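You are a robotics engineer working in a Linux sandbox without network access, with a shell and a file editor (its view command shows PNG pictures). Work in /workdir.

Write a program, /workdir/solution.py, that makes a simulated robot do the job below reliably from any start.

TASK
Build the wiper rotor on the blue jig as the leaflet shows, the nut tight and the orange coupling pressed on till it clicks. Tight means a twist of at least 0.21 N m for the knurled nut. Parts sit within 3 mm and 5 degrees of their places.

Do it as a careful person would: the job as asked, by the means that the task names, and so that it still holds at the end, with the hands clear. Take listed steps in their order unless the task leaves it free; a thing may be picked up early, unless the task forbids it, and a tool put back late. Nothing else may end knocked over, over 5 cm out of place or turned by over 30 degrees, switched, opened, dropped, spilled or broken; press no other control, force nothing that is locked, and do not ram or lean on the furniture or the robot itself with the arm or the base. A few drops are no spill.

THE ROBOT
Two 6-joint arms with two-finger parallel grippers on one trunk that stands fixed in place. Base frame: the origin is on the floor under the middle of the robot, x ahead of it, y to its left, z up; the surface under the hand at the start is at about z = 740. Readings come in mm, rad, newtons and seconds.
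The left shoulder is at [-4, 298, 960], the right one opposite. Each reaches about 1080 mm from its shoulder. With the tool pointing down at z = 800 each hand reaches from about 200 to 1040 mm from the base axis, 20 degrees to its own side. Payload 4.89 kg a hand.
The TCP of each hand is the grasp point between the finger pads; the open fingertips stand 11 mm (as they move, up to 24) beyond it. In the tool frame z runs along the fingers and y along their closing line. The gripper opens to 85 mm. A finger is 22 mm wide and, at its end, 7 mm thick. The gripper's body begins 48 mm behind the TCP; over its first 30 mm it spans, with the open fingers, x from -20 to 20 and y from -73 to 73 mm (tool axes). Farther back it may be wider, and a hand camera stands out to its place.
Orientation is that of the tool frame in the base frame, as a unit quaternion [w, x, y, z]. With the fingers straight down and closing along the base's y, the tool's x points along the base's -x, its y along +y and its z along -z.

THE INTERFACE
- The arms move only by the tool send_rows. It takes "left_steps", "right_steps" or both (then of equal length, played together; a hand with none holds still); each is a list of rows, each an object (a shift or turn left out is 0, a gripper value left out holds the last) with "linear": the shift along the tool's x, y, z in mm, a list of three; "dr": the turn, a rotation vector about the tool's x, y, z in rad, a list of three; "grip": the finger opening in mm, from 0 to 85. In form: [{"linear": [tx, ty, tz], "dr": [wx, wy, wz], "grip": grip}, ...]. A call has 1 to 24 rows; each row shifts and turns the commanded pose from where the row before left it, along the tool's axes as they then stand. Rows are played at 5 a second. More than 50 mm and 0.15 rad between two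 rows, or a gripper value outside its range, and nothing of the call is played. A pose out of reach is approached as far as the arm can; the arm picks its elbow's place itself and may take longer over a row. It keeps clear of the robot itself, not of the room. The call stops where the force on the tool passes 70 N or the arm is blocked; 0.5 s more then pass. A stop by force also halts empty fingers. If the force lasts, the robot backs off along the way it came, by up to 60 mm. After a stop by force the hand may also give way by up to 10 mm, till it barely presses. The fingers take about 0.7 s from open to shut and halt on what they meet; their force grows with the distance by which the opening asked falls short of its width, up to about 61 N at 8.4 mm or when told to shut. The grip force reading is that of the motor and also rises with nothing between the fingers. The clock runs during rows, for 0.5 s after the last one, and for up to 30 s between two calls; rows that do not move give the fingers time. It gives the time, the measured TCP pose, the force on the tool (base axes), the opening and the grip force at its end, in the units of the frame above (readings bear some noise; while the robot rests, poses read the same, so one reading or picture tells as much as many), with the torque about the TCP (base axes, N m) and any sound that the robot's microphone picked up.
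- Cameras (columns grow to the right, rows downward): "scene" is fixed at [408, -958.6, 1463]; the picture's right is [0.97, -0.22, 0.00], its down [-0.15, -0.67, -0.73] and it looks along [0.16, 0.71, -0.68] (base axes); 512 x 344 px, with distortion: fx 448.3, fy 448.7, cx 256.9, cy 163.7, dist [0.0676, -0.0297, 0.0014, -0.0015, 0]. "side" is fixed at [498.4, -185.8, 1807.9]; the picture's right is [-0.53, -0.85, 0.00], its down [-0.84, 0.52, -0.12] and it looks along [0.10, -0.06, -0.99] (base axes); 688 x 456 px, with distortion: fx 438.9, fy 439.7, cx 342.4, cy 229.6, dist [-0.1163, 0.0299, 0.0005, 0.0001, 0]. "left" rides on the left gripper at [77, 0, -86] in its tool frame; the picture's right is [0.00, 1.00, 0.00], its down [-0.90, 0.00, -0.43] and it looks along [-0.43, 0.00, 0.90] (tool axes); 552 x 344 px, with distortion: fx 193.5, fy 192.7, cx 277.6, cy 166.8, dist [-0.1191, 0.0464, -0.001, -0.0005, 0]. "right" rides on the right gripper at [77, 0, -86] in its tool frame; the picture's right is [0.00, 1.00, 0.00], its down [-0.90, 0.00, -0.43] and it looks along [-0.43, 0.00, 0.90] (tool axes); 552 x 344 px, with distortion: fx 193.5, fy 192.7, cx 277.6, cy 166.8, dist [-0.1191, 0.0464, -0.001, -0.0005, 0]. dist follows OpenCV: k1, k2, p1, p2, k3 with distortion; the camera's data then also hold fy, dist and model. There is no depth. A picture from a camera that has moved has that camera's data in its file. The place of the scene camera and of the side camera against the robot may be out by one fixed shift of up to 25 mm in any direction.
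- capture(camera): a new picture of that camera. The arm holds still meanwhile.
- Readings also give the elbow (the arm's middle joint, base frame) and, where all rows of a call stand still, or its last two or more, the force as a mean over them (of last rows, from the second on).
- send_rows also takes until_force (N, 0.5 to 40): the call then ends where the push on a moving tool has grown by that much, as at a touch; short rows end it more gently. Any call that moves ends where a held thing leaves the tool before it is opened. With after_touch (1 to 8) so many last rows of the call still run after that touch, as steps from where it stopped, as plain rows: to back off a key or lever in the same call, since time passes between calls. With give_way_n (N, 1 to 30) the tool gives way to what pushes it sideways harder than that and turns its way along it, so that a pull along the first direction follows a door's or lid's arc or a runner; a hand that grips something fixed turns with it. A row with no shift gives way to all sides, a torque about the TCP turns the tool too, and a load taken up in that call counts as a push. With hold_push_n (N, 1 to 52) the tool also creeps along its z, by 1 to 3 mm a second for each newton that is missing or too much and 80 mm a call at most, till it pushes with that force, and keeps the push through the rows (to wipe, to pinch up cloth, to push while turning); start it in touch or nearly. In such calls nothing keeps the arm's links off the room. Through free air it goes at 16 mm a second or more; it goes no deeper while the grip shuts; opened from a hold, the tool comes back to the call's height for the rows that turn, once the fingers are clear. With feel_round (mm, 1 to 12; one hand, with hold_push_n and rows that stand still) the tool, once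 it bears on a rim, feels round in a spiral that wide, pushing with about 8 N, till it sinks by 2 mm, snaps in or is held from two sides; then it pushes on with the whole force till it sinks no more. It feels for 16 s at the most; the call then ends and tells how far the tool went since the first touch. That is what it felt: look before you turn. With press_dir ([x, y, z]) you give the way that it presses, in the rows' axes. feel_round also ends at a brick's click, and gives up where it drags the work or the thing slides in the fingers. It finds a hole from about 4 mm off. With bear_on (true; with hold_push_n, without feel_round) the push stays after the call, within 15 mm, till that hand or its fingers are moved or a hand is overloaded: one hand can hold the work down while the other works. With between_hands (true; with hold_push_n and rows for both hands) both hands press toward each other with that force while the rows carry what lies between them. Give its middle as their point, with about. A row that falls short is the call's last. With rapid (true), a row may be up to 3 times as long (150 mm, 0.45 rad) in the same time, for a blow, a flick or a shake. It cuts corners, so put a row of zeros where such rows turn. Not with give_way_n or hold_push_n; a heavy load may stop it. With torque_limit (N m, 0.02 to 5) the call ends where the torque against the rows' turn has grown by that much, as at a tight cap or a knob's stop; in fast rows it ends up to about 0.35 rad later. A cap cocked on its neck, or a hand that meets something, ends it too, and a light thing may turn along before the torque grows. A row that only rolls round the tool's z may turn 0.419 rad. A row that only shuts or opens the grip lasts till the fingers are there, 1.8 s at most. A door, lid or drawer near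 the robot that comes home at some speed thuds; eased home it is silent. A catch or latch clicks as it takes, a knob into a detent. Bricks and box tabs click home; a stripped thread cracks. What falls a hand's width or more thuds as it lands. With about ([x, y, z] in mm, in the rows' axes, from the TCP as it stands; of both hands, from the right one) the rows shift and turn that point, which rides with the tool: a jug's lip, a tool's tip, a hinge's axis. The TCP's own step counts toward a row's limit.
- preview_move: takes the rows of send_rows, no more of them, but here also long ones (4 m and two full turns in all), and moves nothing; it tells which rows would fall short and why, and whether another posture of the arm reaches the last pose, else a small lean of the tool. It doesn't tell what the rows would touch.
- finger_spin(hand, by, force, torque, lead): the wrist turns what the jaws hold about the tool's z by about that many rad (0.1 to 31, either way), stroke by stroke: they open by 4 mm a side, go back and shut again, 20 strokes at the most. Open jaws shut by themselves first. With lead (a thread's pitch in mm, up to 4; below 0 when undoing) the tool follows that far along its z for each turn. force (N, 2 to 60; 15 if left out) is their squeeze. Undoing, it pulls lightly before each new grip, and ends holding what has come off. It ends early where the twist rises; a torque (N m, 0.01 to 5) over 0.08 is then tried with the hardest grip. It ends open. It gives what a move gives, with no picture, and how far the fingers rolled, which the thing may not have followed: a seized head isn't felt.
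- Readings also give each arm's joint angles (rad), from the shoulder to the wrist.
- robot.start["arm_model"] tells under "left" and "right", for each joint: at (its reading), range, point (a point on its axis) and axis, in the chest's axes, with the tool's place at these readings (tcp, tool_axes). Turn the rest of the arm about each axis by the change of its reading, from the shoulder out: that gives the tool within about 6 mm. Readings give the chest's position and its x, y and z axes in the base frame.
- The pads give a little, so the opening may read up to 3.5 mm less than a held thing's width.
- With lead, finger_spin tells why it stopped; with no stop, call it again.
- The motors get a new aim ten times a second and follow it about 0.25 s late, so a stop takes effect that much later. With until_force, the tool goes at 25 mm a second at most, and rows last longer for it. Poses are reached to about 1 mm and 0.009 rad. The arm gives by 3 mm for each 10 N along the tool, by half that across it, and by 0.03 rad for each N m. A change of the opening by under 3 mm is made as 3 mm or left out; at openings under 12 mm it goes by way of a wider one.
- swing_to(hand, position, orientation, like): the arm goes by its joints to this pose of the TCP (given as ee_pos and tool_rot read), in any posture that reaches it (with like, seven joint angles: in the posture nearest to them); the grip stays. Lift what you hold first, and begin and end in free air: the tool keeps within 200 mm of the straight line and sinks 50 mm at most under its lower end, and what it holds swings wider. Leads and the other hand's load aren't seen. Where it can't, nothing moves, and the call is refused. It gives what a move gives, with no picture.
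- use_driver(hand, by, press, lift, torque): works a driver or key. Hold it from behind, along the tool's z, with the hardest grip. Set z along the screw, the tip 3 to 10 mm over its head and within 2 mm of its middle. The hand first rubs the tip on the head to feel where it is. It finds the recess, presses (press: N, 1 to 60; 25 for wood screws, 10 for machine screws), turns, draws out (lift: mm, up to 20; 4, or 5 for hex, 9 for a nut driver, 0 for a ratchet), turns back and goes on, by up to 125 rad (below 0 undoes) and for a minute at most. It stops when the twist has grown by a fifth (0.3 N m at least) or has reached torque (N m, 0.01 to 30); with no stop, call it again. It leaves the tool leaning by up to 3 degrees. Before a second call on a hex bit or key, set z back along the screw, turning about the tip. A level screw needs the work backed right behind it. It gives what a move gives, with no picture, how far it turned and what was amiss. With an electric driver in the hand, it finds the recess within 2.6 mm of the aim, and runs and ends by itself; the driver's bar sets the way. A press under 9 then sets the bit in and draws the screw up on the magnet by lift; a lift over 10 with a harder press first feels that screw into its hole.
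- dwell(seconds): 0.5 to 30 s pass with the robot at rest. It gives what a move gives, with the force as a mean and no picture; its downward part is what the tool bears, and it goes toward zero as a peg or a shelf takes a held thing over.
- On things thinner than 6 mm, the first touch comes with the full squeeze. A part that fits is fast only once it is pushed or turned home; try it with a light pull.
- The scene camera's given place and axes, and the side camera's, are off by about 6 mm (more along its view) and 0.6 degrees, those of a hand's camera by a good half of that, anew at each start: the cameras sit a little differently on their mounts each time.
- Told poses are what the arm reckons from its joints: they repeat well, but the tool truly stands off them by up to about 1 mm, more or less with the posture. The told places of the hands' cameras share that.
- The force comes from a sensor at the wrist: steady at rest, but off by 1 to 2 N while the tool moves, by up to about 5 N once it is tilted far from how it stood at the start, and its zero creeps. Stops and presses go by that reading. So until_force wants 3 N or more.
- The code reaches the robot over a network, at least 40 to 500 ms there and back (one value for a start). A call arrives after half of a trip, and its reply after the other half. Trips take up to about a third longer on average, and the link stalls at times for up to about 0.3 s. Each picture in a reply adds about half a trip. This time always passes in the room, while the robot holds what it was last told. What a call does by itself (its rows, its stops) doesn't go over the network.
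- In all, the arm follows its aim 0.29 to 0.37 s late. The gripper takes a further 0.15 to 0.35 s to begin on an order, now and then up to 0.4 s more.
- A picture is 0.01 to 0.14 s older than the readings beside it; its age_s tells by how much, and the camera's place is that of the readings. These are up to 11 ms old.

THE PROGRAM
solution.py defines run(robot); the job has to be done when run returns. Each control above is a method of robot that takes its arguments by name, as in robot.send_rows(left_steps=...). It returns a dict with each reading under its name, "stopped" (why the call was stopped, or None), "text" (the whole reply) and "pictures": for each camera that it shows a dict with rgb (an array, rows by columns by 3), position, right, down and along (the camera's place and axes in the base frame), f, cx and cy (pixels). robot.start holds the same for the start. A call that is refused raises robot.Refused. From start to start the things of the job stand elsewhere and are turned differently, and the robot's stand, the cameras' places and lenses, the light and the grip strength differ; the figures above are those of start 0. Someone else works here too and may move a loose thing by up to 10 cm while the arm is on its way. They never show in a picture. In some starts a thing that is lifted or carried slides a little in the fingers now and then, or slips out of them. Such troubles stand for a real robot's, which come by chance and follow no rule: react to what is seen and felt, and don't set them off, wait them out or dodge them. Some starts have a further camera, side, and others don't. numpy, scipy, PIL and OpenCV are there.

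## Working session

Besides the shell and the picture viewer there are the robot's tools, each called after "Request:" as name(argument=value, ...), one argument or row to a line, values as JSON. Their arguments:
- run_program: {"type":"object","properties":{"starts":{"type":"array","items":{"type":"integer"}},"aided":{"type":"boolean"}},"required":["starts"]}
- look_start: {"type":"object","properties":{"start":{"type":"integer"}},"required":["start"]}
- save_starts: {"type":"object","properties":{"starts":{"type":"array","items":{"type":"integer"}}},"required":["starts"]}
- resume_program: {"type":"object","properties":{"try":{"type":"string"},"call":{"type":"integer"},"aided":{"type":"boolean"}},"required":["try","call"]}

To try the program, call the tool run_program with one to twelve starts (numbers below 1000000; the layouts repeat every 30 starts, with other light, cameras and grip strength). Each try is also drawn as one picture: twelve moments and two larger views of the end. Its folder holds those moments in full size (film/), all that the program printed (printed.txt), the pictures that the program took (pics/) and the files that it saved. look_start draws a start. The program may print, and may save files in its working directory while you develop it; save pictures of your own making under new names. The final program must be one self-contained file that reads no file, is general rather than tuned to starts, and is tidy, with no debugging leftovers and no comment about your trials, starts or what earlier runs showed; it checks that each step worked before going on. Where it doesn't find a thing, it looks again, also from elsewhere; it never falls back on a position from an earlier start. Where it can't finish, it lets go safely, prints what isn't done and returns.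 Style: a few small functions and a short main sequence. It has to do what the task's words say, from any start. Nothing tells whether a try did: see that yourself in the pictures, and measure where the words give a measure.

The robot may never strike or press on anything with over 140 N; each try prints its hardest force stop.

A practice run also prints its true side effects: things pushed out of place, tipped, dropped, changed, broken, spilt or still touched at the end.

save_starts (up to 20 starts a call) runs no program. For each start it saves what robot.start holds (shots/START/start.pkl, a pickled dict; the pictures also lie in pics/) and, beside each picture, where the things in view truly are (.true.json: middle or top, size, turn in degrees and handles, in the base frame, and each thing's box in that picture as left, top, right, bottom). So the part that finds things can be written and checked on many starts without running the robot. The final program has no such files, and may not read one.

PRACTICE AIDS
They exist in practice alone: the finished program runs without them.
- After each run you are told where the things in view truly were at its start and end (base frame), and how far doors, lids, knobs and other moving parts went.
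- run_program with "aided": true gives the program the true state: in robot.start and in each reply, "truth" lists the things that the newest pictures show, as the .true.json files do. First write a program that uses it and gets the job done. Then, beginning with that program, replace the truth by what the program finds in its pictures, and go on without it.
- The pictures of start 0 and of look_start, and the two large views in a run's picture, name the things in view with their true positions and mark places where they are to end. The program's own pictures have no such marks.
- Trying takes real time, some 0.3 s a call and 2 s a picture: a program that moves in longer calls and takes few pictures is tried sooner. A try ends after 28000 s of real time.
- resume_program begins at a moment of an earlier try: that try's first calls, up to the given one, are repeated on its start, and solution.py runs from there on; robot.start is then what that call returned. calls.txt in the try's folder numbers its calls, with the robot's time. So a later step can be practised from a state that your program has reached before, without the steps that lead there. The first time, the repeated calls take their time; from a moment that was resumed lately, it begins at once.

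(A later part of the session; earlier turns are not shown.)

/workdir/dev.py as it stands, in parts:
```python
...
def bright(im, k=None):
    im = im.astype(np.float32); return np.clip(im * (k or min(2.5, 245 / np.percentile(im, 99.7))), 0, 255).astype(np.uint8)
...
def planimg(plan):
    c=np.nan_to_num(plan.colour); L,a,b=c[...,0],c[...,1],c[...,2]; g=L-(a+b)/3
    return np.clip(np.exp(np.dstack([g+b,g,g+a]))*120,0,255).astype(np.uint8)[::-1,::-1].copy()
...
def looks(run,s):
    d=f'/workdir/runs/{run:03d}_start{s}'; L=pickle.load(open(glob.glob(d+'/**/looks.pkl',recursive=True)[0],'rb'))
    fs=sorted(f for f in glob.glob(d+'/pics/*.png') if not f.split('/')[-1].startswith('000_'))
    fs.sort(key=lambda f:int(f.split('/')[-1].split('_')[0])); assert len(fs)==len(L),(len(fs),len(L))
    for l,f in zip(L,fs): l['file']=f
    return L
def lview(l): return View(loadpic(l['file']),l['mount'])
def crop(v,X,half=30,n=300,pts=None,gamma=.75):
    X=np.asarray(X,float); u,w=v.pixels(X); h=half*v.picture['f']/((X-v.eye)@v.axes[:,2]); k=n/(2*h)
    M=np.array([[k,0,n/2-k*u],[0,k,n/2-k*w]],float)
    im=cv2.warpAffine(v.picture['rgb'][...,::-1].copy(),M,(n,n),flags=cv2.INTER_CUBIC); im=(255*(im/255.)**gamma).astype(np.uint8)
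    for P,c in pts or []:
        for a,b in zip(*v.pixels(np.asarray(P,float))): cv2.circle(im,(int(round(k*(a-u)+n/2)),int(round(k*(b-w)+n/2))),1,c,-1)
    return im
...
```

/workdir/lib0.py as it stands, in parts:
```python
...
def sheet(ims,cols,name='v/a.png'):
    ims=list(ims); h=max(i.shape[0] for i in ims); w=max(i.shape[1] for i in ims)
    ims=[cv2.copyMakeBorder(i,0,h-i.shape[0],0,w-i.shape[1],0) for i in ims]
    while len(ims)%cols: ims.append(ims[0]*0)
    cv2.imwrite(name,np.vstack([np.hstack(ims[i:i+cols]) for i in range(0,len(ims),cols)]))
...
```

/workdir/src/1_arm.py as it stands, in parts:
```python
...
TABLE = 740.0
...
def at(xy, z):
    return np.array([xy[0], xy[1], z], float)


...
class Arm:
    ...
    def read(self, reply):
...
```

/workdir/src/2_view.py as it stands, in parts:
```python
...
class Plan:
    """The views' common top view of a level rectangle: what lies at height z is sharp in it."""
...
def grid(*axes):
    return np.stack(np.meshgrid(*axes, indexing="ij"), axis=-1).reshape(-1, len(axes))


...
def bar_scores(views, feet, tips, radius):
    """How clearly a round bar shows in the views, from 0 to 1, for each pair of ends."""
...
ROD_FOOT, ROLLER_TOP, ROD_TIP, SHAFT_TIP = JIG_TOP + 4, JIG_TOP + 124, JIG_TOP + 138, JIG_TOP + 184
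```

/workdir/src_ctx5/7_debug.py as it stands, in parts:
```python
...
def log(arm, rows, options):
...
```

Request:
run_program(
  starts=[100,102,104,105,107,109,110,111,112,113],
)

```text
start 100: the program ran to its end; ended at 1318 s after 717 calls; force stops 0; side effects: none; picture: runs/023_start100/film.png
truly, at the start (base frame, mm): rotor shaft middle [477.0, -241.0, 832.0], turned -23.0 degrees; guide rod middle [815.0, -155.0, 811.0], turned -90.0 degrees; thrust bush middle [598.0, -379.0, 746.0], turned 147.0 degrees; wiper roller middle [779.0, -508.0, 756.0], turned 23.0 degrees; wiper roller middle [576.0, -268.0, 756.0], turned 62.0 degrees; wiper roller middle [739.0, -354.0, 756.0], turned -122.0 degrees; guide rod middle [815.0, -200.0, 811.0], turned -90.0 degrees; thrust bush middle [628.0, -67.0, 746.0], turned -22.0 degrees; wiper roller middle [579.0, -122.0, 756.0], turned -62.0 degrees; wiper roller middle [573.0, -214.0, 756.0], turned -78.0 degrees; wiper roller middle [653.0, -419.0, 756.0], turned 125.0 degrees; guide rod middle [815.0, -245.0, 811.0], turned -90.0 degrees; thrust bush middle [767.0, -54.0, 746.0], turned 127.0 degrees; wiper roller middle [810.0, -398.0, 756.0], turned 125.0 degrees; wiper roller middle [616.0, -498.0, 756.0], turned 132.0 degrees; wiper roller middle [603.0, -339.0, 756.0], turned 175.0 degrees
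truly, at the end (base frame, mm): rotor shaft middle [669.0, -189.0, 842.0], turned 29.0 degrees; guide rod middle [652.0, -158.0, 821.0], turned -119.0 degrees; thrust bush middle [651.0, -241.0, 772.0], turned 104.0 degrees; wiper roller middle [650.0, -241.0, 858.0], turned 61.0 degrees; wiper roller middle [650.0, -241.0, 794.0], turned -28.0 degrees; wiper roller middle [723.0, -200.0, 826.0], turned -94.0 degrees; guide rod middle [723.0, -200.0, 821.0], turned -127.0 degrees; thrust bush middle [652.0, -158.0, 772.0], turned 49.0 degrees; wiper roller middle [652.0, -157.0, 794.0], turned 28.0 degrees; wiper roller middle [723.0, -200.0, 794.0], turned -61.0 degrees; wiper roller middle [651.0, -241.0, 826.0], turned 36.0 degrees; guide rod middle [651.0, -241.0, 821.0], turned -70.0 degrees; thrust bush middle [723.0, -200.0, 772.0], turned 119.0 degrees; wiper roller middle [723.0, -200.0, 858.0], turned 141.0 degrees; wiper roller middle [651.0, -158.0, 858.0], turned 132.0 degrees; wiper roller middle [652.0, -158.0, 826.0], turned -81.0 degrees
It seems that the fingers did not close on the disc; looking again.
The rotor is built, the nut is tight and the coupling has clicked.

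start 102: the program ran to its end; ended at 1166 s after 688 calls; force stops 0; side effects: none; picture: runs/023_start102/film.png
truly, at the start (base frame, mm): rotor shaft middle [566.0, -28.0, 832.0], turned 178.0 degrees; guide rod middle [765.0, -155.0, 811.0], turned -90.0 degrees; thrust bush middle [667.0, -315.0, 746.0], turned -81.0 degrees; wiper roller middle [450.0, -140.0, 756.0], turned 129.0 degrees; wiper roller middle [604.0, -450.0, 756.0], turned -139.0 degrees; wiper roller middle [532.0, -507.0, 756.0], turned -169.0 degrees; guide rod middle [765.0, -200.0, 811.0], turned -90.0 degrees; thrust bush middle [705.0, -81.0, 746.0], turned -178.0 degrees; wiper roller middle [522.0, -210.0, 756.0], turned 23.0 degrees; wiper roller middle [534.0, -258.0, 756.0], turned -4.0 degrees; wiper roller middle [712.0, -604.0, 756.0], turned -128.0 degrees; guide rod middle [765.0, -245.0, 811.0], turned -90.0 degrees; thrust bush middle [708.0, -301.0, 746.0], turned 179.0 degrees; wiper roller middle [541.0, -108.0, 756.0], turned -98.0 degrees; wiper roller middle [543.0, -436.0, 756.0], turned 2.0 degrees; wiper roller middle [583.0, -311.0, 756.0], turned 98.0 degrees
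truly, at the end (base frame, mm): rotor shaft middle [619.0, -210.0, 842.0], turned 151.0 degrees; guide rod middle [600.0, -158.0, 821.0], turned -121.0 degrees; thrust bush middle [601.0, -241.0, 772.0], turned -134.0 degrees; wiper roller middle [600.0, -159.0, 826.0], turned -157.0 degrees; wiper roller middle [673.0, -200.0, 858.0], turned -116.0 degrees; wiper roller middle [601.0, -158.0, 858.0], turned -160.0 degrees; guide rod middle [673.0, -199.0, 821.0], turned -132.0 degrees; thrust bush middle [601.0, -158.0, 772.0], turned -104.0 degrees; wiper roller middle [673.0, -200.0, 826.0], turned 39.0 degrees; wiper roller middle [602.0, -241.0, 794.0], turned -150.0 degrees; wiper roller middle [602.0, -242.0, 858.0], turned -75.0 degrees; guide rod middle [602.0, -241.0, 821.0], turned -66.0 degrees; thrust bush middle [673.0, -199.0, 772.0], turned -159.0 degrees; wiper roller middle [600.0, -158.0, 794.0], turned -20.0 degrees; wiper roller middle [602.0, -241.0, 826.0], turned -82.0 degrees; wiper roller middle [673.0, -199.0, 794.0], turned 97.0 degrees
It seems that the shaft is no longer where it was; looking again.
The rotor is built, the nut is tight and the coupling has clicked.

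start 104: the program ran to its end; ended at 1296 s after 759 calls; force stops 0; side effects: none; picture: runs/023_start104/film.png
truly, at the start (base frame, mm): rotor shaft middle [360.0, -231.0, 832.0], turned 24.0 degrees; guide rod middle [715.0, -205.0, 811.0], turned -90.0 degrees; thrust bush middle [437.0, -355.0, 746.0], turned 115.0 degrees; wiper roller middle [519.0, -497.0, 756.0], turned -68.0 degrees; wiper roller middle [563.0, -358.0, 756.0], turned -48.0 degrees; wiper roller middle [616.0, -526.0, 756.0], turned 66.0 degrees; guide rod middle [715.0, -250.0, 811.0], turned -90.0 degrees; thrust bush middle [610.0, -434.0, 746.0], turned 133.0 degrees; wiper roller middle [489.0, -355.0, 756.0], turned -157.0 degrees; wiper roller middle [383.0, -443.0, 756.0], turned -15.0 degrees; wiper roller middle [461.0, -218.0, 756.0], turned 84.0 degrees; guide rod middle [715.0, -295.0, 811.0], turned -90.0 degrees; thrust bush middle [480.0, -301.0, 746.0], turned 85.0 degrees; wiper roller middle [650.0, -336.0, 756.0], turned 15.0 degrees; wiper roller middle [468.0, -587.0, 756.0], turned 84.0 degrees; wiper roller middle [667.0, -507.0, 756.0], turned 56.0 degrees
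truly, at the end (base frame, mm): rotor shaft middle [569.0, -239.0, 842.0], turned 30.0 degrees; guide rod middle [551.0, -208.0, 821.0], turned -117.0 degrees; thrust bush middle [551.0, -208.0, 772.0], turned -136.0 degrees; wiper roller middle [551.0, -291.0, 826.0], turned -142.0 degrees; wiper roller middle [551.0, -291.0, 794.0], turned 150.0 degrees; wiper roller middle [550.0, -208.0, 858.0], turned 68.0 degrees; guide rod middle [623.0, -250.0, 821.0], turned -136.0 degrees; thrust bush middle [551.0, -291.0, 772.0], turned 30.0 degrees; wiper roller middle [622.0, -251.0, 826.0], turned -126.0 degrees; wiper roller middle [551.0, -208.0, 826.0], turned 105.0 degrees; wiper roller middle [551.0, -209.0, 794.0], turned 170.0 degrees; guide rod middle [551.0, -292.0, 821.0], turned -67.0 degrees; thrust bush middle [623.0, -250.0, 772.0], turned 105.0 degrees; wiper roller middle [622.0, -249.0, 794.0], turned -64.0 degrees; wiper roller middle [550.0, -292.0, 858.0], turned 144.0 degrees; wiper roller middle [622.0, -250.0, 858.0], turned 79.0 degrees
It seems that the bush did not go into its place; looking again.
The rotor is built, the nut is tight and the coupling has clicked.

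start 105: the program ran to its end; ended at 750 s after 442 calls; force stops 0; side effects: none; picture: runs/023_start105/film.png
truly, at the start (base frame, mm): rotor shaft middle [625.0, -58.0, 832.0], turned -56.0 degrees; guide rod middle [815.0, -155.0, 811.0], turned -90.0 degrees; thrust bush middle [606.0, -485.0, 746.0], turned 136.0 degrees; wiper roller middle [678.0, -439.0, 756.0], turned 90.0 degrees; wiper roller middle [449.0, -311.0, 756.0], turned -93.0 degrees; wiper roller middle [724.0, -340.0, 756.0], turned 87.0 degrees; guide rod middle [815.0, -200.0, 811.0], turned -90.0 degrees; thrust bush middle [695.0, -399.0, 746.0], turned 53.0 degrees; wiper roller middle [691.0, -520.0, 756.0], turned 138.0 degrees; wiper roller middle [679.0, -308.0, 756.0], turned 129.0 degrees; wiper roller middle [600.0, -387.0, 756.0], turned -172.0 degrees; guide rod middle [815.0, -245.0, 811.0], turned -90.0 degrees; thrust bush middle [863.0, -459.0, 746.0], turned -34.0 degrees; wiper roller middle [579.0, -338.0, 756.0], turned 94.0 degrees; wiper roller middle [751.0, -453.0, 756.0], turned -36.0 degrees; wiper roller middle [465.0, -415.0, 756.0], turned 131.0 degrees
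truly, at the end (base frame, mm): 
It seems that the roller slipped out of the fingers; looking again.
Stopped: stopped in row 13 (right hand): the arm was blocked (hand on something outside); the commanded pose is now the measured one.  Not done: roller, roller, roller, roller, roller, roller, roller, spider, disc, nut, coupling

start 107: the program ran to its end; ended at 1586 s after 976 calls; force stops 0; side effects: none; picture: runs/023_start107/film.png
truly, at the start (base frame, mm): rotor shaft middle [508.0, -73.0, 832.0], turned -174.0 degrees; guide rod middle [765.0, -155.0, 811.0], turned -90.0 degrees; thrust bush middle [420.0, -296.0, 746.0], turned 130.0 degrees; wiper roller middle [702.0, -389.0, 756.0], turned 110.0 degrees; wiper roller middle [733.0, -495.0, 756.0], turned 117.0 degrees; wiper roller middle [453.0, -433.0, 756.0], turned 36.0 degrees; guide rod middle [765.0, -200.0, 811.0], turned -90.0 degrees; thrust bush middle [496.0, -368.0, 746.0], turned 68.0 degrees; wiper roller middle [639.0, -405.0, 756.0], turned 70.0 degrees; wiper roller middle [391.0, -359.0, 756.0], turned 167.0 degrees; wiper roller middle [707.0, -325.0, 756.0], turned 104.0 degrees; guide rod middle [765.0, -245.0, 811.0], turned -90.0 degrees; thrust bush middle [550.0, -275.0, 746.0], turned 154.0 degrees; wiper roller middle [482.0, -549.0, 756.0], turned 73.0 degrees; wiper roller middle [518.0, -176.0, 756.0], turned -3.0 degrees; wiper roller middle [644.0, -346.0, 756.0], turned 55.0 degrees
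truly, at the end (base frame, mm): rotor shaft middle [619.0, -210.0, 842.0], turned 151.0 degrees; guide rod middle [601.0, -159.0, 821.0], turned -120.0 degrees; thrust bush middle [600.0, -159.0, 772.0], turned -123.0 degrees; wiper roller middle [601.0, -160.0, 826.0], turned -122.0 degrees; wiper roller middle [673.0, -200.0, 858.0], turned 141.0 degrees; wiper roller middle [601.0, -160.0, 858.0], turned 37.0 degrees; guide rod middle [673.0, -199.0, 821.0], turned -128.0 degrees; thrust bush middle [602.0, -242.0, 772.0], turned -22.0 degrees; wiper roller middle [602.0, -243.0, 794.0], turned -13.0 degrees; wiper roller middle [602.0, -242.0, 826.0], turned 86.0 degrees; wiper roller middle [673.0, -199.0, 794.0], turned 132.0 degrees; guide rod middle [602.0, -242.0, 821.0], turned -65.0 degrees; thrust bush middle [673.0, -199.0, 772.0], turned -78.0 degrees; wiper roller middle [601.0, -243.0, 858.0], turned 175.0 degrees; wiper roller middle [601.0, -159.0, 794.0], turned 79.0 degrees; wiper roller middle [673.0, -199.0, 826.0], turned 85.0 degrees
It seems that the roller is no longer where it was; looking again.
It seems that the roller slipped out of the fingers; looking again.
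It seems that the roller slipped out of the fingers; looking again.
It seems that the coupling slipped out of the fingers; looking again.
Stopped: no coupling was found.  Not done: coupling

start 109: the program ran to its end; ended at 1287 s after 692 calls; force stops 0; side effects: none; picture: runs/023_start109/film.png
truly, at the start (base frame, mm): rotor shaft middle [714.0, -126.0, 832.0], turned 4.0 degrees; guide rod middle [865.0, -255.0, 811.0], turned -90.0 degrees; thrust bush middle [556.0, -275.0, 746.0], turned 0.0 degrees; wiper roller middle [531.0, -231.0, 756.0], turned 53.0 degrees; wiper roller middle [622.0, -344.0, 756.0], turned -90.0 degrees; wiper roller middle [707.0, -409.0, 756.0], turned 27.0 degrees; guide rod middle [865.0, -300.0, 811.0], turned -90.0 degrees; thrust bush middle [489.0, -426.0, 746.0], turned 167.0 degrees; wiper roller middle [600.0, -204.0, 756.0], turned 115.0 degrees; wiper roller middle [707.0, -507.0, 756.0], turned 25.0 degrees; wiper roller middle [710.0, -688.0, 756.0], turned 178.0 degrees; guide rod middle [865.0, -345.0, 811.0], turned -90.0 degrees; thrust bush middle [751.0, -414.0, 746.0], turned -176.0 degrees; wiper roller middle [816.0, -493.0, 756.0], turned 164.0 degrees; wiper roller middle [741.0, -559.0, 756.0], turned -176.0 degrees; wiper roller middle [654.0, -498.0, 756.0], turned 105.0 degrees
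truly, at the end (base frame, mm): rotor shaft middle [719.0, -290.0, 842.0], turned 29.0 degrees; guide rod middle [702.0, -258.0, 821.0], turned -112.0 degrees; thrust bush middle [701.0, -258.0, 772.0], turned 119.0 degrees; wiper roller middle [701.0, -258.0, 826.0], turned 138.0 degrees; wiper roller middle [701.0, -341.0, 794.0], turned 170.0 degrees; wiper roller middle [774.0, -301.0, 794.0], turned -62.0 degrees; guide rod middle [773.0, -301.0, 821.0], turned -48.0 degrees; thrust bush middle [701.0, -341.0, 772.0], turned 109.0 degrees; wiper roller middle [701.0, -258.0, 794.0], turned -165.0 degrees; wiper roller middle [773.0, -300.0, 858.0], turned 46.0 degrees; wiper roller middle [700.0, -342.0, 858.0], turned -130.0 degrees; guide rod middle [701.0, -341.0, 821.0], turned -61.0 degrees; thrust bush middle [773.0, -300.0, 772.0], turned 8.0 degrees; wiper roller middle [773.0, -300.0, 826.0], turned 156.0 degrees; wiper roller middle [701.0, -258.0, 858.0], turned -176.0 degrees; wiper roller middle [701.0, -340.0, 826.0], turned 33.0 degrees
It seems that the roller is no longer where it was; looking again.
The rotor is built, the nut is tight and the coupling has clicked.

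start 110: the program ran to its end; ended at 1106 s after 663 calls; force stops 0; side effects: none; picture: runs/023_start110/film.png
truly, at the start (base frame, mm): rotor shaft middle [670.0, 9.0, 832.0], turned -97.0 degrees; guide rod middle [815.0, -255.0, 811.0], turned -90.0 degrees; thrust bush middle [718.0, -159.0, 746.0], turned 92.0 degrees; wiper roller middle [563.0, -515.0, 756.0], turned 1.0 degrees; wiper roller middle [752.0, -711.0, 756.0], turned -84.0 degrees; wiper roller middle [717.0, -567.0, 756.0], turned -119.0 degrees; guide rod middle [815.0, -300.0, 811.0], turned -90.0 degrees; thrust bush middle [670.0, -417.0, 746.0], turned 149.0 degrees; wiper roller middle [439.0, -419.0, 756.0], turned 48.0 degrees; wiper roller middle [565.0, -211.0, 756.0], turned -64.0 degrees; wiper roller middle [700.0, -459.0, 756.0], turned -101.0 degrees; guide rod middle [815.0, -345.0, 811.0], turned -90.0 degrees; thrust bush middle [517.0, -375.0, 746.0], turned 115.0 degrees; wiper roller middle [646.0, -528.0, 756.0], turned -156.0 degrees; wiper roller middle [550.0, -303.0, 756.0], turned 107.0 degrees; wiper roller middle [622.0, -626.0, 756.0], turned -77.0 degrees
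truly, at the end (base frame, mm): rotor shaft middle [687.0, -300.0, 842.0], turned -90.0 degrees; guide rod middle [651.0, -258.0, 821.0], turned -112.0 degrees; thrust bush middle [651.0, -258.0, 772.0], turned 166.0 degrees; wiper roller middle [651.0, -342.0, 826.0], turned -79.0 degrees; wiper roller middle [650.0, -342.0, 858.0], turned -31.0 degrees; wiper roller middle [722.0, -300.0, 858.0], turned -97.0 degrees; guide rod middle [723.0, -300.0, 821.0], turned -46.0 degrees; thrust bush middle [723.0, -300.0, 772.0], turned 55.0 degrees; wiper roller middle [651.0, -259.0, 826.0], turned 171.0 degrees; wiper roller middle [651.0, -259.0, 794.0], turned 15.0 degrees; wiper roller middle [723.0, -300.0, 794.0], turned -104.0 degrees; guide rod middle [651.0, -342.0, 821.0], turned -58.0 degrees; thrust bush middle [651.0, -342.0, 772.0], turned 53.0 degrees; wiper roller middle [722.0, -300.0, 826.0], turned -158.0 degrees; wiper roller middle [650.0, -342.0, 794.0], turned 6.0 degrees; wiper roller middle [650.0, -259.0, 858.0], turned -70.0 degrees
The rotor is built, the nut is tight and the coupling has clicked.

start 111: the program ran to its end; ended at 1518 s after 713 calls; force stops 0; side effects: none; picture: runs/023_start111/film.png
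truly, at the start (base frame, mm): rotor shaft middle [596.0, -30.0, 832.0], turned 100.0 degrees; guide rod middle [815.0, -155.0, 811.0], turned -90.0 degrees; thrust bush middle [760.0, -533.0, 746.0], turned 22.0 degrees; wiper roller middle [522.0, -194.0, 756.0], turned 56.0 degrees; wiper roller middle [499.0, -470.0, 756.0], turned -174.0 degrees; wiper roller middle [647.0, -316.0, 756.0], turned 78.0 degrees; guide rod middle [815.0, -200.0, 811.0], turned -90.0 degrees; thrust bush middle [760.0, -582.0, 746.0], turned 117.0 degrees; wiper roller middle [641.0, -372.0, 756.0], turned 178.0 degrees; wiper roller middle [581.0, -208.0, 756.0], turned 40.0 degrees; wiper roller middle [653.0, -454.0, 756.0], turned 5.0 degrees; guide rod middle [815.0, -245.0, 811.0], turned -90.0 degrees; thrust bush middle [528.0, -137.0, 746.0], turned -110.0 degrees; wiper roller middle [461.0, -361.0, 756.0], turned -34.0 degrees; wiper roller middle [711.0, -442.0, 756.0], turned -171.0 degrees; wiper roller middle [778.0, -135.0, 756.0], turned 61.0 degrees
truly, at the end (base frame, mm): rotor shaft middle [669.0, -189.0, 842.0], turned 30.0 degrees; guide rod middle [651.0, -158.0, 821.0], turned -118.0 degrees; thrust bush middle [651.0, -158.0, 772.0], turned 132.0 degrees; wiper roller middle [651.0, -158.0, 826.0], turned 143.0 degrees; wiper roller middle [652.0, -242.0, 858.0], turned -128.0 degrees; wiper roller middle [652.0, -242.0, 794.0], turned -44.0 degrees; guide rod middle [723.0, -199.0, 821.0], turned -128.0 degrees; thrust bush middle [651.0, -241.0, 772.0], turned 30.0 degrees; wiper roller middle [723.0, -200.0, 826.0], turned -150.0 degrees; wiper roller middle [650.0, -158.0, 794.0], turned 146.0 degrees; wiper roller middle [723.0, -199.0, 858.0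], turned 26.0 degrees; guide rod middle [652.0, -241.0, 821.0], turned -70.0 degrees; thrust bush middle [723.0, -199.0, 772.0], turned -113.0 degrees; wiper roller middle [650.0, -157.0, 858.0], turned -50.0 degrees; wiper roller middle [652.0, -242.0, 826.0], turned 107.0 degrees; wiper roller middle [723.0, -200.0, 794.0], turned 88.0 degrees
It seems that the nut slipped out of the fingers; looking again.
The rotor is built, the nut is tight and the coupling has clicked.

start 112: the program ran to its end; ended at 1590 s after 1036 calls; force stops 0; side effects: none; picture: runs/023_start112/film.png
truly, at the start (base frame, mm): rotor shaft middle [534.0, -106.0, 832.0], turned -138.0 degrees; guide rod middle [765.0, -155.0, 811.0], turned -90.0 degrees; thrust bush middle [670.0, -44.0, 746.0], turned 76.0 degrees; wiper roller middle [688.0, -382.0, 756.0], turned 87.0 degrees; wiper roller middle [500.0, -443.0, 756.0], turned 66.0 degrees; wiper roller middle [774.0, -374.0, 756.0], turned -38.0 degrees; guide rod middle [765.0, -200.0, 811.0], turned -90.0 degrees; thrust bush middle [789.0, -469.0, 746.0], turned -71.0 degrees; wiper roller middle [683.0, -305.0, 756.0], turned 44.0 degrees; wiper roller middle [476.0, -577.0, 756.0], turned 96.0 degrees; wiper roller middle [661.0, -463.0, 756.0], turned 137.0 degrees; guide rod middle [765.0, -245.0, 811.0], turned -90.0 degrees; thrust bush middle [761.0, -558.0, 746.0], turned 173.0 degrees; wiper roller middle [606.0, -322.0, 756.0], turned 49.0 degrees; wiper roller middle [520.0, -262.0, 756.0], turned 65.0 degrees; wiper roller middle [520.0, -376.0, 756.0], turned -176.0 degrees
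truly, at the end (base frame, mm): rotor shaft middle [619.0, -210.0, 842.0], turned 151.0 degrees; guide rod middle [600.0, -159.0, 821.0], turned -120.0 degrees; thrust bush middle [673.0, -200.0, 772.0], turned 55.0 degrees; wiper roller middle [672.0, -200.0, 826.0], turned 119.0 degrees; wiper roller middle [599.0, -159.0, 858.0], turned 172.0 degrees; wiper roller middle [602.0, -243.0, 826.0], turned -128.0 degrees; guide rod middle [673.0, -200.0, 821.0], turned -128.0 degrees; thrust bush middle [600.0, -159.0, 772.0], turned 68.0 degrees; wiper roller middle [673.0, -200.0, 794.0], turned 129.0 degrees; wiper roller middle [601.0, -243.0, 858.0], turned 159.0 degrees; wiper roller middle [672.0, -200.0, 858.0], turned 160.0 degrees; guide rod middle [602.0, -242.0, 821.0], turned -66.0 degrees; thrust bush middle [602.0, -242.0, 772.0], turned 99.0 degrees; wiper roller middle [601.0, -242.0, 794.0], turned -11.0 degrees; wiper roller middle [600.0, -159.0, 794.0], turned 171.0 degrees; wiper roller middle [600.0, -160.0, 826.0], turned -67.0 degrees
It seems that the shaft is no longer where it was; looking again.
It seems that the roller slipped out of the fingers; looking again.
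It seems that the roller slipped out of the fingers; looking again.
It seems that the disc slipped out of the fingers; looking again.
The rotor is built, the nut is tight and the coupling has clicked.

start 113: the program ran to its end; ended at 1367 s after 718 calls; force stops 0; side effects: none; picture: runs/023_start113/film.png
truly, at the start (base frame, mm): rotor shaft middle [672.0, -43.0, 832.0], turned -107.0 degrees; guide rod middle [815.0, -155.0, 811.0], turned -90.0 degrees; thrust bush middle [604.0, -412.0, 746.0], turned -139.0 degrees; wiper roller middle [547.0, -195.0, 756.0], turned -161.0 degrees; wiper roller middle [623.0, -333.0, 756.0], turned 167.0 degrees; wiper roller middle [663.0, -399.0, 756.0], turned 100.0 degrees; guide rod middle [815.0, -200.0, 811.0], turned -90.0 degrees; thrust bush middle [713.0, -305.0, 746.0], turned -92.0 degrees; wiper roller middle [719.0, -439.0, 756.0], turned -152.0 degrees; wiper roller middle [576.0, -249.0, 756.0], turned -47.0 degrees; wiper roller middle [449.0, -518.0, 756.0], turned 34.0 degrees; guide rod middle [815.0, -245.0, 811.0], turned -90.0 degrees; thrust bush middle [454.0, -241.0, 746.0], turned -73.0 degrees; wiper roller middle [797.0, -579.0, 756.0], turned -131.0 degrees; wiper roller middle [769.0, -378.0, 756.0], turned 173.0 degrees; wiper roller middle [638.0, -536.0, 756.0], turned 149.0 degrees
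truly, at the end (base frame, mm): rotor shaft middle [687.0, -200.0, 842.0], turned -89.0 degrees; guide rod middle [650.0, -159.0, 821.0], turned -124.0 degrees; thrust bush middle [652.0, -242.0, 772.0], turned 135.0 degrees; wiper roller middle [650.0, -158.0, 794.0], turned -42.0 degrees; wiper roller middle [652.0, -242.0, 794.0], turned 76.0 degrees; wiper roller middle [650.0, -159.0, 826.0], turned -156.0 degrees; guide rod middle [723.0, -199.0, 821.0], turned -126.0 degrees; thrust bush middle [723.0, -199.0, 772.0], turned -145.0 degrees; wiper roller middle [652.0, -241.0, 826.0], turned 129.0 degrees; wiper roller middle [723.0, -199.0, 794.0], turned -27.0 degrees; wiper roller middle [650.0, -159.0, 858.0], turned 45.0 degrees; guide rod middle [651.0, -242.0, 821.0], turned -67.0 degrees; thrust bush middle [650.0, -159.0, 772.0], turned 36.0 degrees; wiper roller middle [651.0, -242.0, 858.0], turned -85.0 degrees; wiper roller middle [723.0, -200.0, 826.0], turned -157.0 degrees; wiper roller middle [722.0, -199.0, 858.0], turned 179.0 degrees
It seems that the fingers did not close on the shaft; looking again.
The rotor is built, the nut is tight and the coupling has clicked.
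```

```bash
cd /workdir; tail -42 runs/023_start105/log.txt | cut -c1-330; echo; awk '/STEP 19/{f=1} f' runs/023_start107/log.txt | cut -c1-330
```

```text
#284 STEP 8 roller 1 473.6
#288 hover roller [579.55, -338.05] [1.8, -0.81] 0.84 yaw -7.5 tilt 0
#291 gripped [579.4, -337.9, 768.1] [-0.15, 0.15, 0.1] 23.7 34.9 [0.0, 0.6, 0.2]
#291 present roller 97.5 10.21
#299 lowered [652.31, -164.98, 871.2] aim [652.21, -164.98] 871.0
#300 lowered [650.91, -158.38, 855.5] aim [651.21, -158.18] 856.0
#301 lowered [651.25, -158.31, 817.1] aim [651.21, -158.18] 817.0
#313 in place roller [-0.54, 1.15] 0.05 0.46
#313 tips [0.4, -1.2] 0.59 [1.2, 0.8] 0.63 [3.6, 1.4] 0.59
#313 STEP 9 roller 2 524.4
#317 hover roller [724.41, -340.64] [1.17, -0.41] 0.87 yaw -7.5 tilt 0
#320 gripped [724.5, -340.6, 768.0] [0.09, 0.04, 0.0] 24.0 36.3 [0.0, 0.1, 0.8]
#320 present roller -97.5 10.16
#323     width changed 24.0 17.9
#323     right [690.5, -291.2, 923.8] F [0.3, 0.7, 0.1] w 17.9 ['heard: thud'] stopped in row 6 (right hand): the held thing left the tool
#323 LOST the roller slipped out of the fingers
#334 in place roller [0.63, -0.74] 0.05 0.12
#342 in place roller [0.82, -0.3] 0.05 0.19
#342 tips [0.8, -0.6] 0.59 [1.2, 0.0] 0.62 [4.0, 2.4] 0.64
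#357 stem [450.88, 53.27] 0.17
#357 stem [675.44, -198.88] 0.52
#357 found rod [ 812.9 -198. ] yaw 0.0 sc 0.32 rod [ 822.  -158.8] yaw 0.0 sc 0.30 rod [ 812.5 -250.4] yaw 0.0 sc 0.28 spider [450.9  53.3] yaw 64.8 sc 0.85 shaft [ 675.4 -198.9] yaw -1.8 sc 0.59 disc [714.2 135.3] yaw 0.0 sc 0.63 roller [ 678.2 -439.2] yaw 0.0 sc 0.95 roller [ 690.2 -520.2] yaw 0.0 sc 0.94 roller [ 600.2 -386.7
#364 examined [767.35, -314.52] 985.0 coupling/L [ 766.5 -314.9] yaw 129.1 sc 0.35 coupling [ 767.2 -315.1] yaw 0.0 sc 0.62 coupling/I [ 767.3 -315.2] yaw 0.0 sc 0.29 coupling [ 767.2 -315.1] yaw 0.0 sc 0.63 coupling/I [ 767.3 -315.2] yaw 0.0 sc 0.29
#379 stem [452.0, 53.16] 0.19
#379 stem [674.67, -200.13] 0.57
#379 found rod [ 809.7 -198.4] yaw 0.0 sc 0.30 rod [ 813.8 -151.4] yaw 0.0 sc 0.29 rod [ 809.7 -242. ] yaw 0.0 sc 0.27 spider [452.   53.2] yaw 64.9 sc 0.88 shaft [ 674.7 -200.1] yaw -1.0 sc 0.71 disc [715.7 135.3] yaw 0.0 sc 0.73 roller [ 678.2 -439.2] yaw 0.0 sc 0.94 roller [ 600.2 -386.7] yaw 0.0 sc 0.94 roller [ 450.2 -311.7
#387 examined [767.11, -315.37] 985.0 coupling/L [ 767.3 -315.3] yaw -3.4 sc 0.43 coupling [ 766.8 -314.9] yaw 0.0 sc 0.65 coupling/I [ 767.  -314.9] yaw 0.0 sc 0.34 coupling [ 766.8 -314.9] yaw 0.0 sc 0.65 coupling/I [ 767.  -314.9] yaw 0.0 sc 0.35
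#387 hints roller [ 687.2 -410.7] yaw 10.0 sc 0.70 roller [ 768.2 -211.2] yaw 90.0 sc 0.51
#400 examined [687.24, -410.73] 850.0 roller/L [ 687.7 -411.7] yaw 7.1 sc 0.59 roller [ 691.1 -411.9] yaw 0.0 sc 0.06 roller [ 691.1 -411.9] yaw 0.0 sc 0.07
#400 pick low roller/L [ 687.7 -411.7] yaw 7.1 sc 0.59 [687.17, -407.68, 766.0] 97.15 0 0 32
#405 gripped [686.7, -406.8, 763.2] [-0.47, 0.88, -2.8] 32.0 43.8 [0.8, 0.9, 0.3]
#407 put down roller lying [685.24, -359.73] -7.5 15.23
#411     right [689.7, -360.4, 763.2] F [0.3, 0.0, 1.2] w 32.0 [] stopped in row 12 (right hand): TOUCH
#411 lowered [685.72, -359.87, 740.0] aim [685.24, -359.73] 736.0
#421 examined [685.24, -359.73] 985.0 roller/L [ 669.1 -357.2] yaw 84.9 sc 0.63 roller [ 667.8 -360.4] yaw 0.0 sc 0.05 roller [ 683.7 -361.3] yaw 0.0 sc -0.05
#421 pick low roller/L [ 669.1 -357.2] yaw 84.9 sc 0.63 [668.14, -368.3, 767.68] 84.89 38 -52 23.7
#426 gripped [668.5, -368.7, 765.4] [0.36, -0.4, -2.28] 23.2 36.2 [-1.1, 0.0, 0.6]
#428     right [670.8, -369.2, 828.4] F [0.0, 2.0, 0.8] w 23.2 [] stopped in row 13 (right hand): the arm was blocked (hand on something outside)
#428 STOPPED stopped in row 13 (right hand): the arm was blocked (hand on something outside); the commanded pose is now the measured one
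#428 put down roller upright [685.24, -359.73] -15.0 12.9
#432     right [697.2, -363.0, 768.4] F [-0.2, 1.0, 0.8] w 23.2 [] stopped in row 12 (right hand): TOUCH
#432 lowered [686.45, -360.07, 740.23] aim [685.24, -359.73] 736.0

#893 STEP 19 coupling None 1472.0
#897 hover coupling [719.33, -90.43] [0.7, 0.34] 0.81 yaw 15.0 tilt 0
#900 gripped [719.3, -90.4, 769.3] [-0.03, 0.03, 0.3] 26.0 19.4 [0.8, -0.1, 0.2]
#900 present coupling 7.5 32.0
#903     width changed 26.0 20.0
#903     right [696.7, -115.8, 987.2] F [0.5, -0.3, -0.9] w 20.0 ['heard: thud'] stopped in row 8 (right hand): the held thing left the tool
#903 LOST the coupling slipped out of the fingers
#913 in place coupling [0.09, 0.52] 0.0 0.16 [3.93, -3.24] 0.0 0.14
#921 in place coupling [1.55, -2.07] 0.0 0.13 [0.0, 0.0] 0.0 0.0
#936 found rod [ 760.4 -203.6] yaw 0.0 sc 0.28 rod [ 771.6 -157.4] yaw 0.0 sc 0.40 rod [ 764.6 -245. ] yaw 0.0 sc 0.30 disc [ 871.3 -271.8] yaw 0.0 sc 0.44
#951 found rod [ 759.4 -203. ] yaw 0.0 sc 0.30 rod [ 765.2 -160.2] yaw 0.0 sc 0.29 rod [ 762.2 -243.8] yaw 0.0 sc 0.27
#951 hints
#969 hints
#969 STOPPED no coupling was found
```

View /workdir/runs/023_start105/film.png

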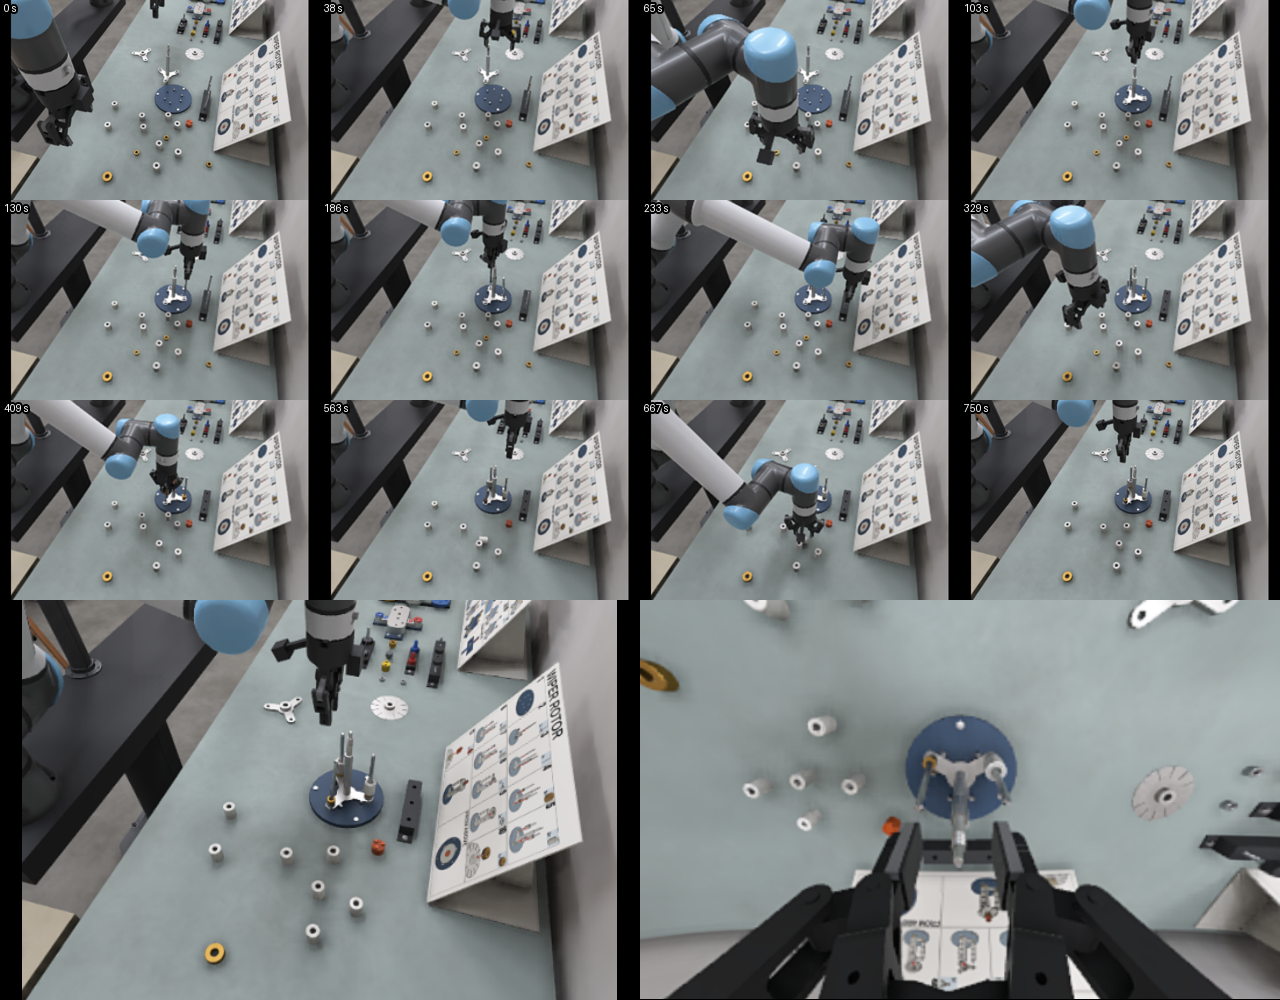

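```bash
cd /workdir; python3 -c "
from dev import *
import cv2
fs=sorted(glob.glob('runs/023_start107/film/*')); print([f.split('/')[-1] for f in fs])
im=cv2.imread('runs/023_start107/film.png'); cv2.imwrite('v/a.png',im[600:])"
```

```text
['00_0s.png', '01_54s.png', '02_98s.png', '03_158s.png', '04_246s.png', '05_386s.png', '06_529s.png', '07_724s.png', '08_895s.png', '09_1100s.png', '10_1288s.png', '11_1586s.png']
```

View /workdir/v/a.png

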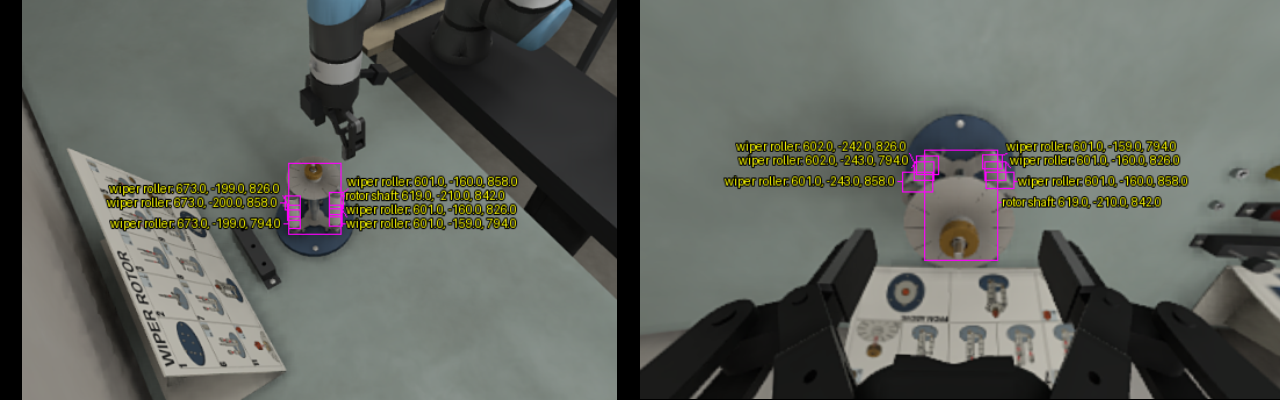

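```bash
cd /workdir; python3 -c "
from dev import *
L=[l for l in looks(23,107) if l['call']>903]
V=[lview(l) for l in L]
j=np.array([625,-200.])
p=Plan(V,j-(450,750),j+(450,750),TABLE+12,1.5)
im=planimg(p); cv2.imwrite('v/a.png',bright(im))
print(im.shape)
"
```

```text
(600, 1000, 3)
```

View /workdir/v/a.png

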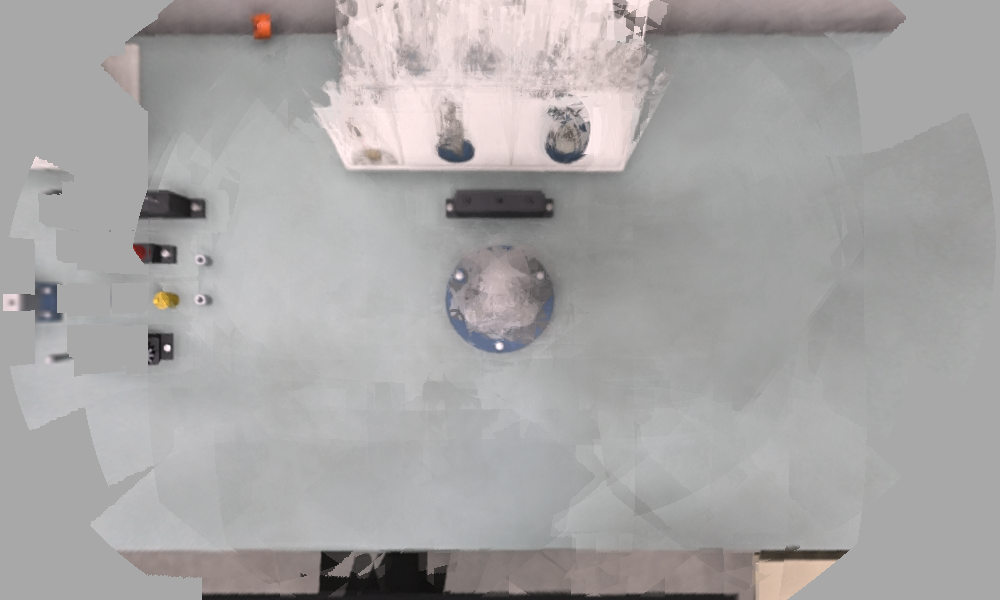

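```bash
cd /workdir; grep -n -B32 "did not go" runs/023_start104/log.txt | cut -c1-170 | grep -v TOUCH; grep -A12 "did not go" runs/023_start104/log.txt | cut -c1-170 | grep -v found;  for s in 100 113; do grep -B4 "did not close" runs/023_start$s/log.txt | cut -c1-200; done
```

```text
53-#221 lowered [563.48, -205.89, 873.8] aim [563.03, -205.96] 871.0
54-#222 lowered [550.92, -207.76, 855.7] aim [551.03, -207.96] 856.0
55-#223 lowered [551.54, -207.27, 818.9] aim [551.03, -207.96] 818.5
56-#235 in place bush [0.65, 1.24] 0.09 0.57
57-#235 tips [0.6, 1.2] 0.61 [0.8, 1.2] 0.67 [6.0, 1.0] 0.61
58-#235 STEP 6 bush 2 356.3
59-#239 hover bush [610.27, -433.84] [0.63, -0.62] 0.86 yaw -15.0 tilt 0
60-#242 gripped [610.3, -434.6, 766.8] [0.03, -0.76, 0.3] 18.0 24.1 [0.1, 0.5, 0.7]
61-#242 present bush -97.5 10.14
63-#250 lowered [557.17, -289.76, 888.1] aim [557.16, -290.1] 871.0
65-#253 lowered [556.77, -292.16, 888.1] aim [556.9, -292.08] 871.0
67-#256 lowered [557.36, -288.75, 888.2] aim [557.42, -288.11] 871.0
69-#259 lowered [559.03, -290.11, 888.0] aim [559.14, -290.36] 871.0
71-#262 lowered [555.66, -289.75, 888.1] aim [555.18, -289.84] 871.0
73-#265 lowered [556.45, -293.98, 887.8] aim [556.7, -293.57] 871.0
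75-#268 lowered [557.63, -286.31, 887.1] aim [557.62, -286.63] 871.0
77-#271 lowered [559.46, -292.65, 887.7] aim [559.29, -292.87] 871.0
79-#274 lowered [554.96, -288.05, 887.0] aim [555.03, -287.32] 871.0
81-#277 lowered [560.03, -287.81, 885.8] aim [559.94, -287.97] 871.0
83-#280 lowered [554.34, -292.71, 888.0] aim [554.38, -292.23] 871.0
84:#281 LOST the bush did not go into its place
#281 LOST the bush did not go into its place
#281 put down bush upright [565.09, -429.49] -15.0 13.02
#286     right [564.2, -429.2, 767.2] F [-0.6, 0.1, 0.2] w 17.6 [] stopped in row 12 (right hand): TOUCH
#286 lowered [564.46, -429.29, 740.7] aim [565.09, -429.49] 736.0
#299 in place bush [-0.28, -1.88] 0.09 0.14
#307 in place bush [0.86, 0.52] 0.09 0.16
#307 tips [1.0, -0.4] 0.62 [0.8, -0.4] 0.69 [0.8, -0.2] 0.67
#322 stem [432.39, -34.85] 0.25
#322 stem [575.65, -248.39] 0.53
#335 examined [703.48, -595.27] 850.0 coupling/L [ 703.4 -596.1] yaw 222.5 sc 0.36 coupling [ 703.4 -595.9] yaw 0.0 sc 0.60 coupling/I [ 703.7 -596. ] yaw 0.0 sc 0.49 cou
#339 hover bush [567.16, -429.14] [0.49, -0.95] 0.92 yaw -15.0 tilt 0
#342 gripped [567.5, -429.0, 766.9] [0.34, 0.14, 0.4] 17.6 20.7 [-0.5, -0.2, 0.9]
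#49 examined [399.25, -448.03] 850.0 coupling/L [ 401.1 -448. ] yaw 129.3 sc 0.36 coupling [ 400.7 -448.1] yaw 0.0 sc 0.65 coupling/I [ 400.7 -448.3] yaw 0.0 sc 0.48 coupling [ 400.7 -448.1] yaw 0.0 s
#49 STEP 0 shaft None 72.5
#53 hover disc [750.13, 112.61] [-0.15, -1.61] 0.54 yaw 30.0 tilt 10
#56 gripped [746.9, 111.1, 769.5] [-0.52, 0.05, -0.14] 22.1 0.0 [-0.1, 0.2, 0.3]
#57 LOST the fingers did not close on the disc
#61     right [764.3, 34.9, 770.5] F [-0.2, 0.3, 0.8] w 28.0 [] stopped in row 12 (right hand): TOUCH
#61 lowered [765.79, 40.29, 739.99] aim [765.1, 40.1] 736.0
#68 hover shaft [663.18, -39.91] [2.5, -0.32] 0.3 yaw 22.5 tilt 0
#71 gripped [663.0, -39.8, 899.2] [-0.18, 0.11, 0.2] 6.4 0.1 [0.2, 1.1, 0.4]
#72 LOST the fingers did not close on the shaft
```

```bash
cd /workdir; cat > rep.py <<'E'
import sys,glob,re
run=int(sys.argv[1])
for d in sorted(glob.glob(f'/workdir/runs/{run:03d}_start*')):
    L=open(d+'/log.txt').read().splitlines(); out=[]
    n=lambda k:sum(k in l for l in L)
    extra=[]; step=None; cnt=0
    for l in L:
        if ' STEP ' in l:
            if step and cnt>{'bush':3,'roller':3}.get(step[1],1): extra.append(f'{step[0]}{step[1]}x{cnt}')
            step=l.split()[2:4]; cnt=0
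        cnt+=' lowered ' in l
    g=lambda k,i:[re.sub(r'.*'+k,'',l).strip()[:i] for l in L if k in l]
    print(d.split('start')[1],'lower+',extra,'straight',n('straighten'),'putdown',n('put down'),'TEXT',n('TEXT'),'top',g('top height',5),'press',len(g(' press ',3)),'spin',n(' spin '),'left',n('    left ')+max(n('mount')-1,0))
E
python3 rep.py 23
```

```text
100 lower+ ['0shaftx2'] straight 0 putdown 1 TEXT 0 top ['0.3', '8.4', '-0.8'] press 2 spin 3 left 0
102 lower+ [] straight 0 putdown 0 TEXT 0 top ['0.3', '8.8', '-1.0'] press 3 spin 3 left 0
104 lower+ ['4bushx4', '6bushx15'] straight 0 putdown 1 TEXT 0 top ['0.6', '9.0', '-0.8'] press 3 spin 3 left 0
105 lower+ [] straight 0 putdown 2 TEXT 0 top [] press 0 spin 0 left 0
107 lower+ ['11rollerx4', '15rollerx4'] straight 0 putdown 2 TEXT 0 top ['0.5'] press 0 spin 3 left 0
109 lower+ [] straight 0 putdown 0 TEXT 0 top ['0.9', '8.2', '-0.7'] press 2 spin 3 left 0
110 lower+ [] straight 1 putdown 0 TEXT 0 top ['1.4', '9.5', '0.0'] press 2 spin 3 left 0
111 lower+ [] straight 0 putdown 0 TEXT 0 top ['0.9', '9.5', '-0.6'] press 4 spin 3 left 0
112 lower+ ['14rollerx4'] straight 0 putdown 1 TEXT 1 top ['1.2', '8.6', '-0.6'] press 3 spin 3 left 0
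113 lower+ ['0shaftx2'] straight 0 putdown 1 TEXT 0 top ['0.5', '9.9', '-1.0'] press 3 spin 3 left 0
```

```bash
cd /workdir; grep -m1 "jig \[" runs/023_start104/log.txt | cut -c1-200; python3 -c "
from dev import *
L=[l for l in looks(23,104) if 226<l['call']<250]
print([(l['call'],l['tag'][0]) for l in L])
I=[l for l in L if l['tag'][0]=='inspect']; V=[lview(l) for l in I]
seat=np.array([551.1,-291.3]); foot=at(seat,ROD_FOOT)
sh=grid(*[np.linspace(-14,14,29)]*2)
ends=[foot+np.column_stack([sh*h/134,np.full(len(sh),h)]) for h in (15,130)]
S=bar_scores(V,*ends,4).reshape(29,29); print(np.round(S[16:26:1,12:24]*100).astype(int))
ims=[]
for v in V:
    pts=[(np.linspace(foot,at(seat+d,888),8),c) for d,c in (((6,1),(0,0,255)),((8,6),(0,255,0)))]
    ims.append(crop(v,at(seat,850),60,320,pts))
sheet(ims,4)
"
```

```text
#21 jig [ 575.1 -249.5] yaw 0.1 sc 0.00 rack [ 715.8 -249.2] yaw 0.3 sc 0.91 leaflet [ 760.8 -258.2] yaw 4.3 sc 0.90
[(229, 'inspect'), (231, 'inspect'), (233, 'inspect'), (235, 'inspect'), (239, 'hover'), (248, 'over')]
[[58 59 59 59 58 56 57 60 59 58 58 56]
 [55 56 56 57 57 55 57 59 60 59 58 57]
 [55 56 56 58 57 55 56 57 58 58 57 56]
 [58 59 58 60 59 57 56 57 57 56 56 54]
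 [58 59 59 61 60 57 55 55 55 55 54 53]
 [56 57 58 59 58 54 52 53 54 55 54 55]
 [58 58 57 58 57 53 50 52 53 54 53 55]
 [57 58 57 57 55 53 49 51 52 53 53 53]
 [56 57 56 55 55 53 50 49 51 53 53 52]
 [53 52 52 54 54 52 48 48 49 50 50 49]]
```

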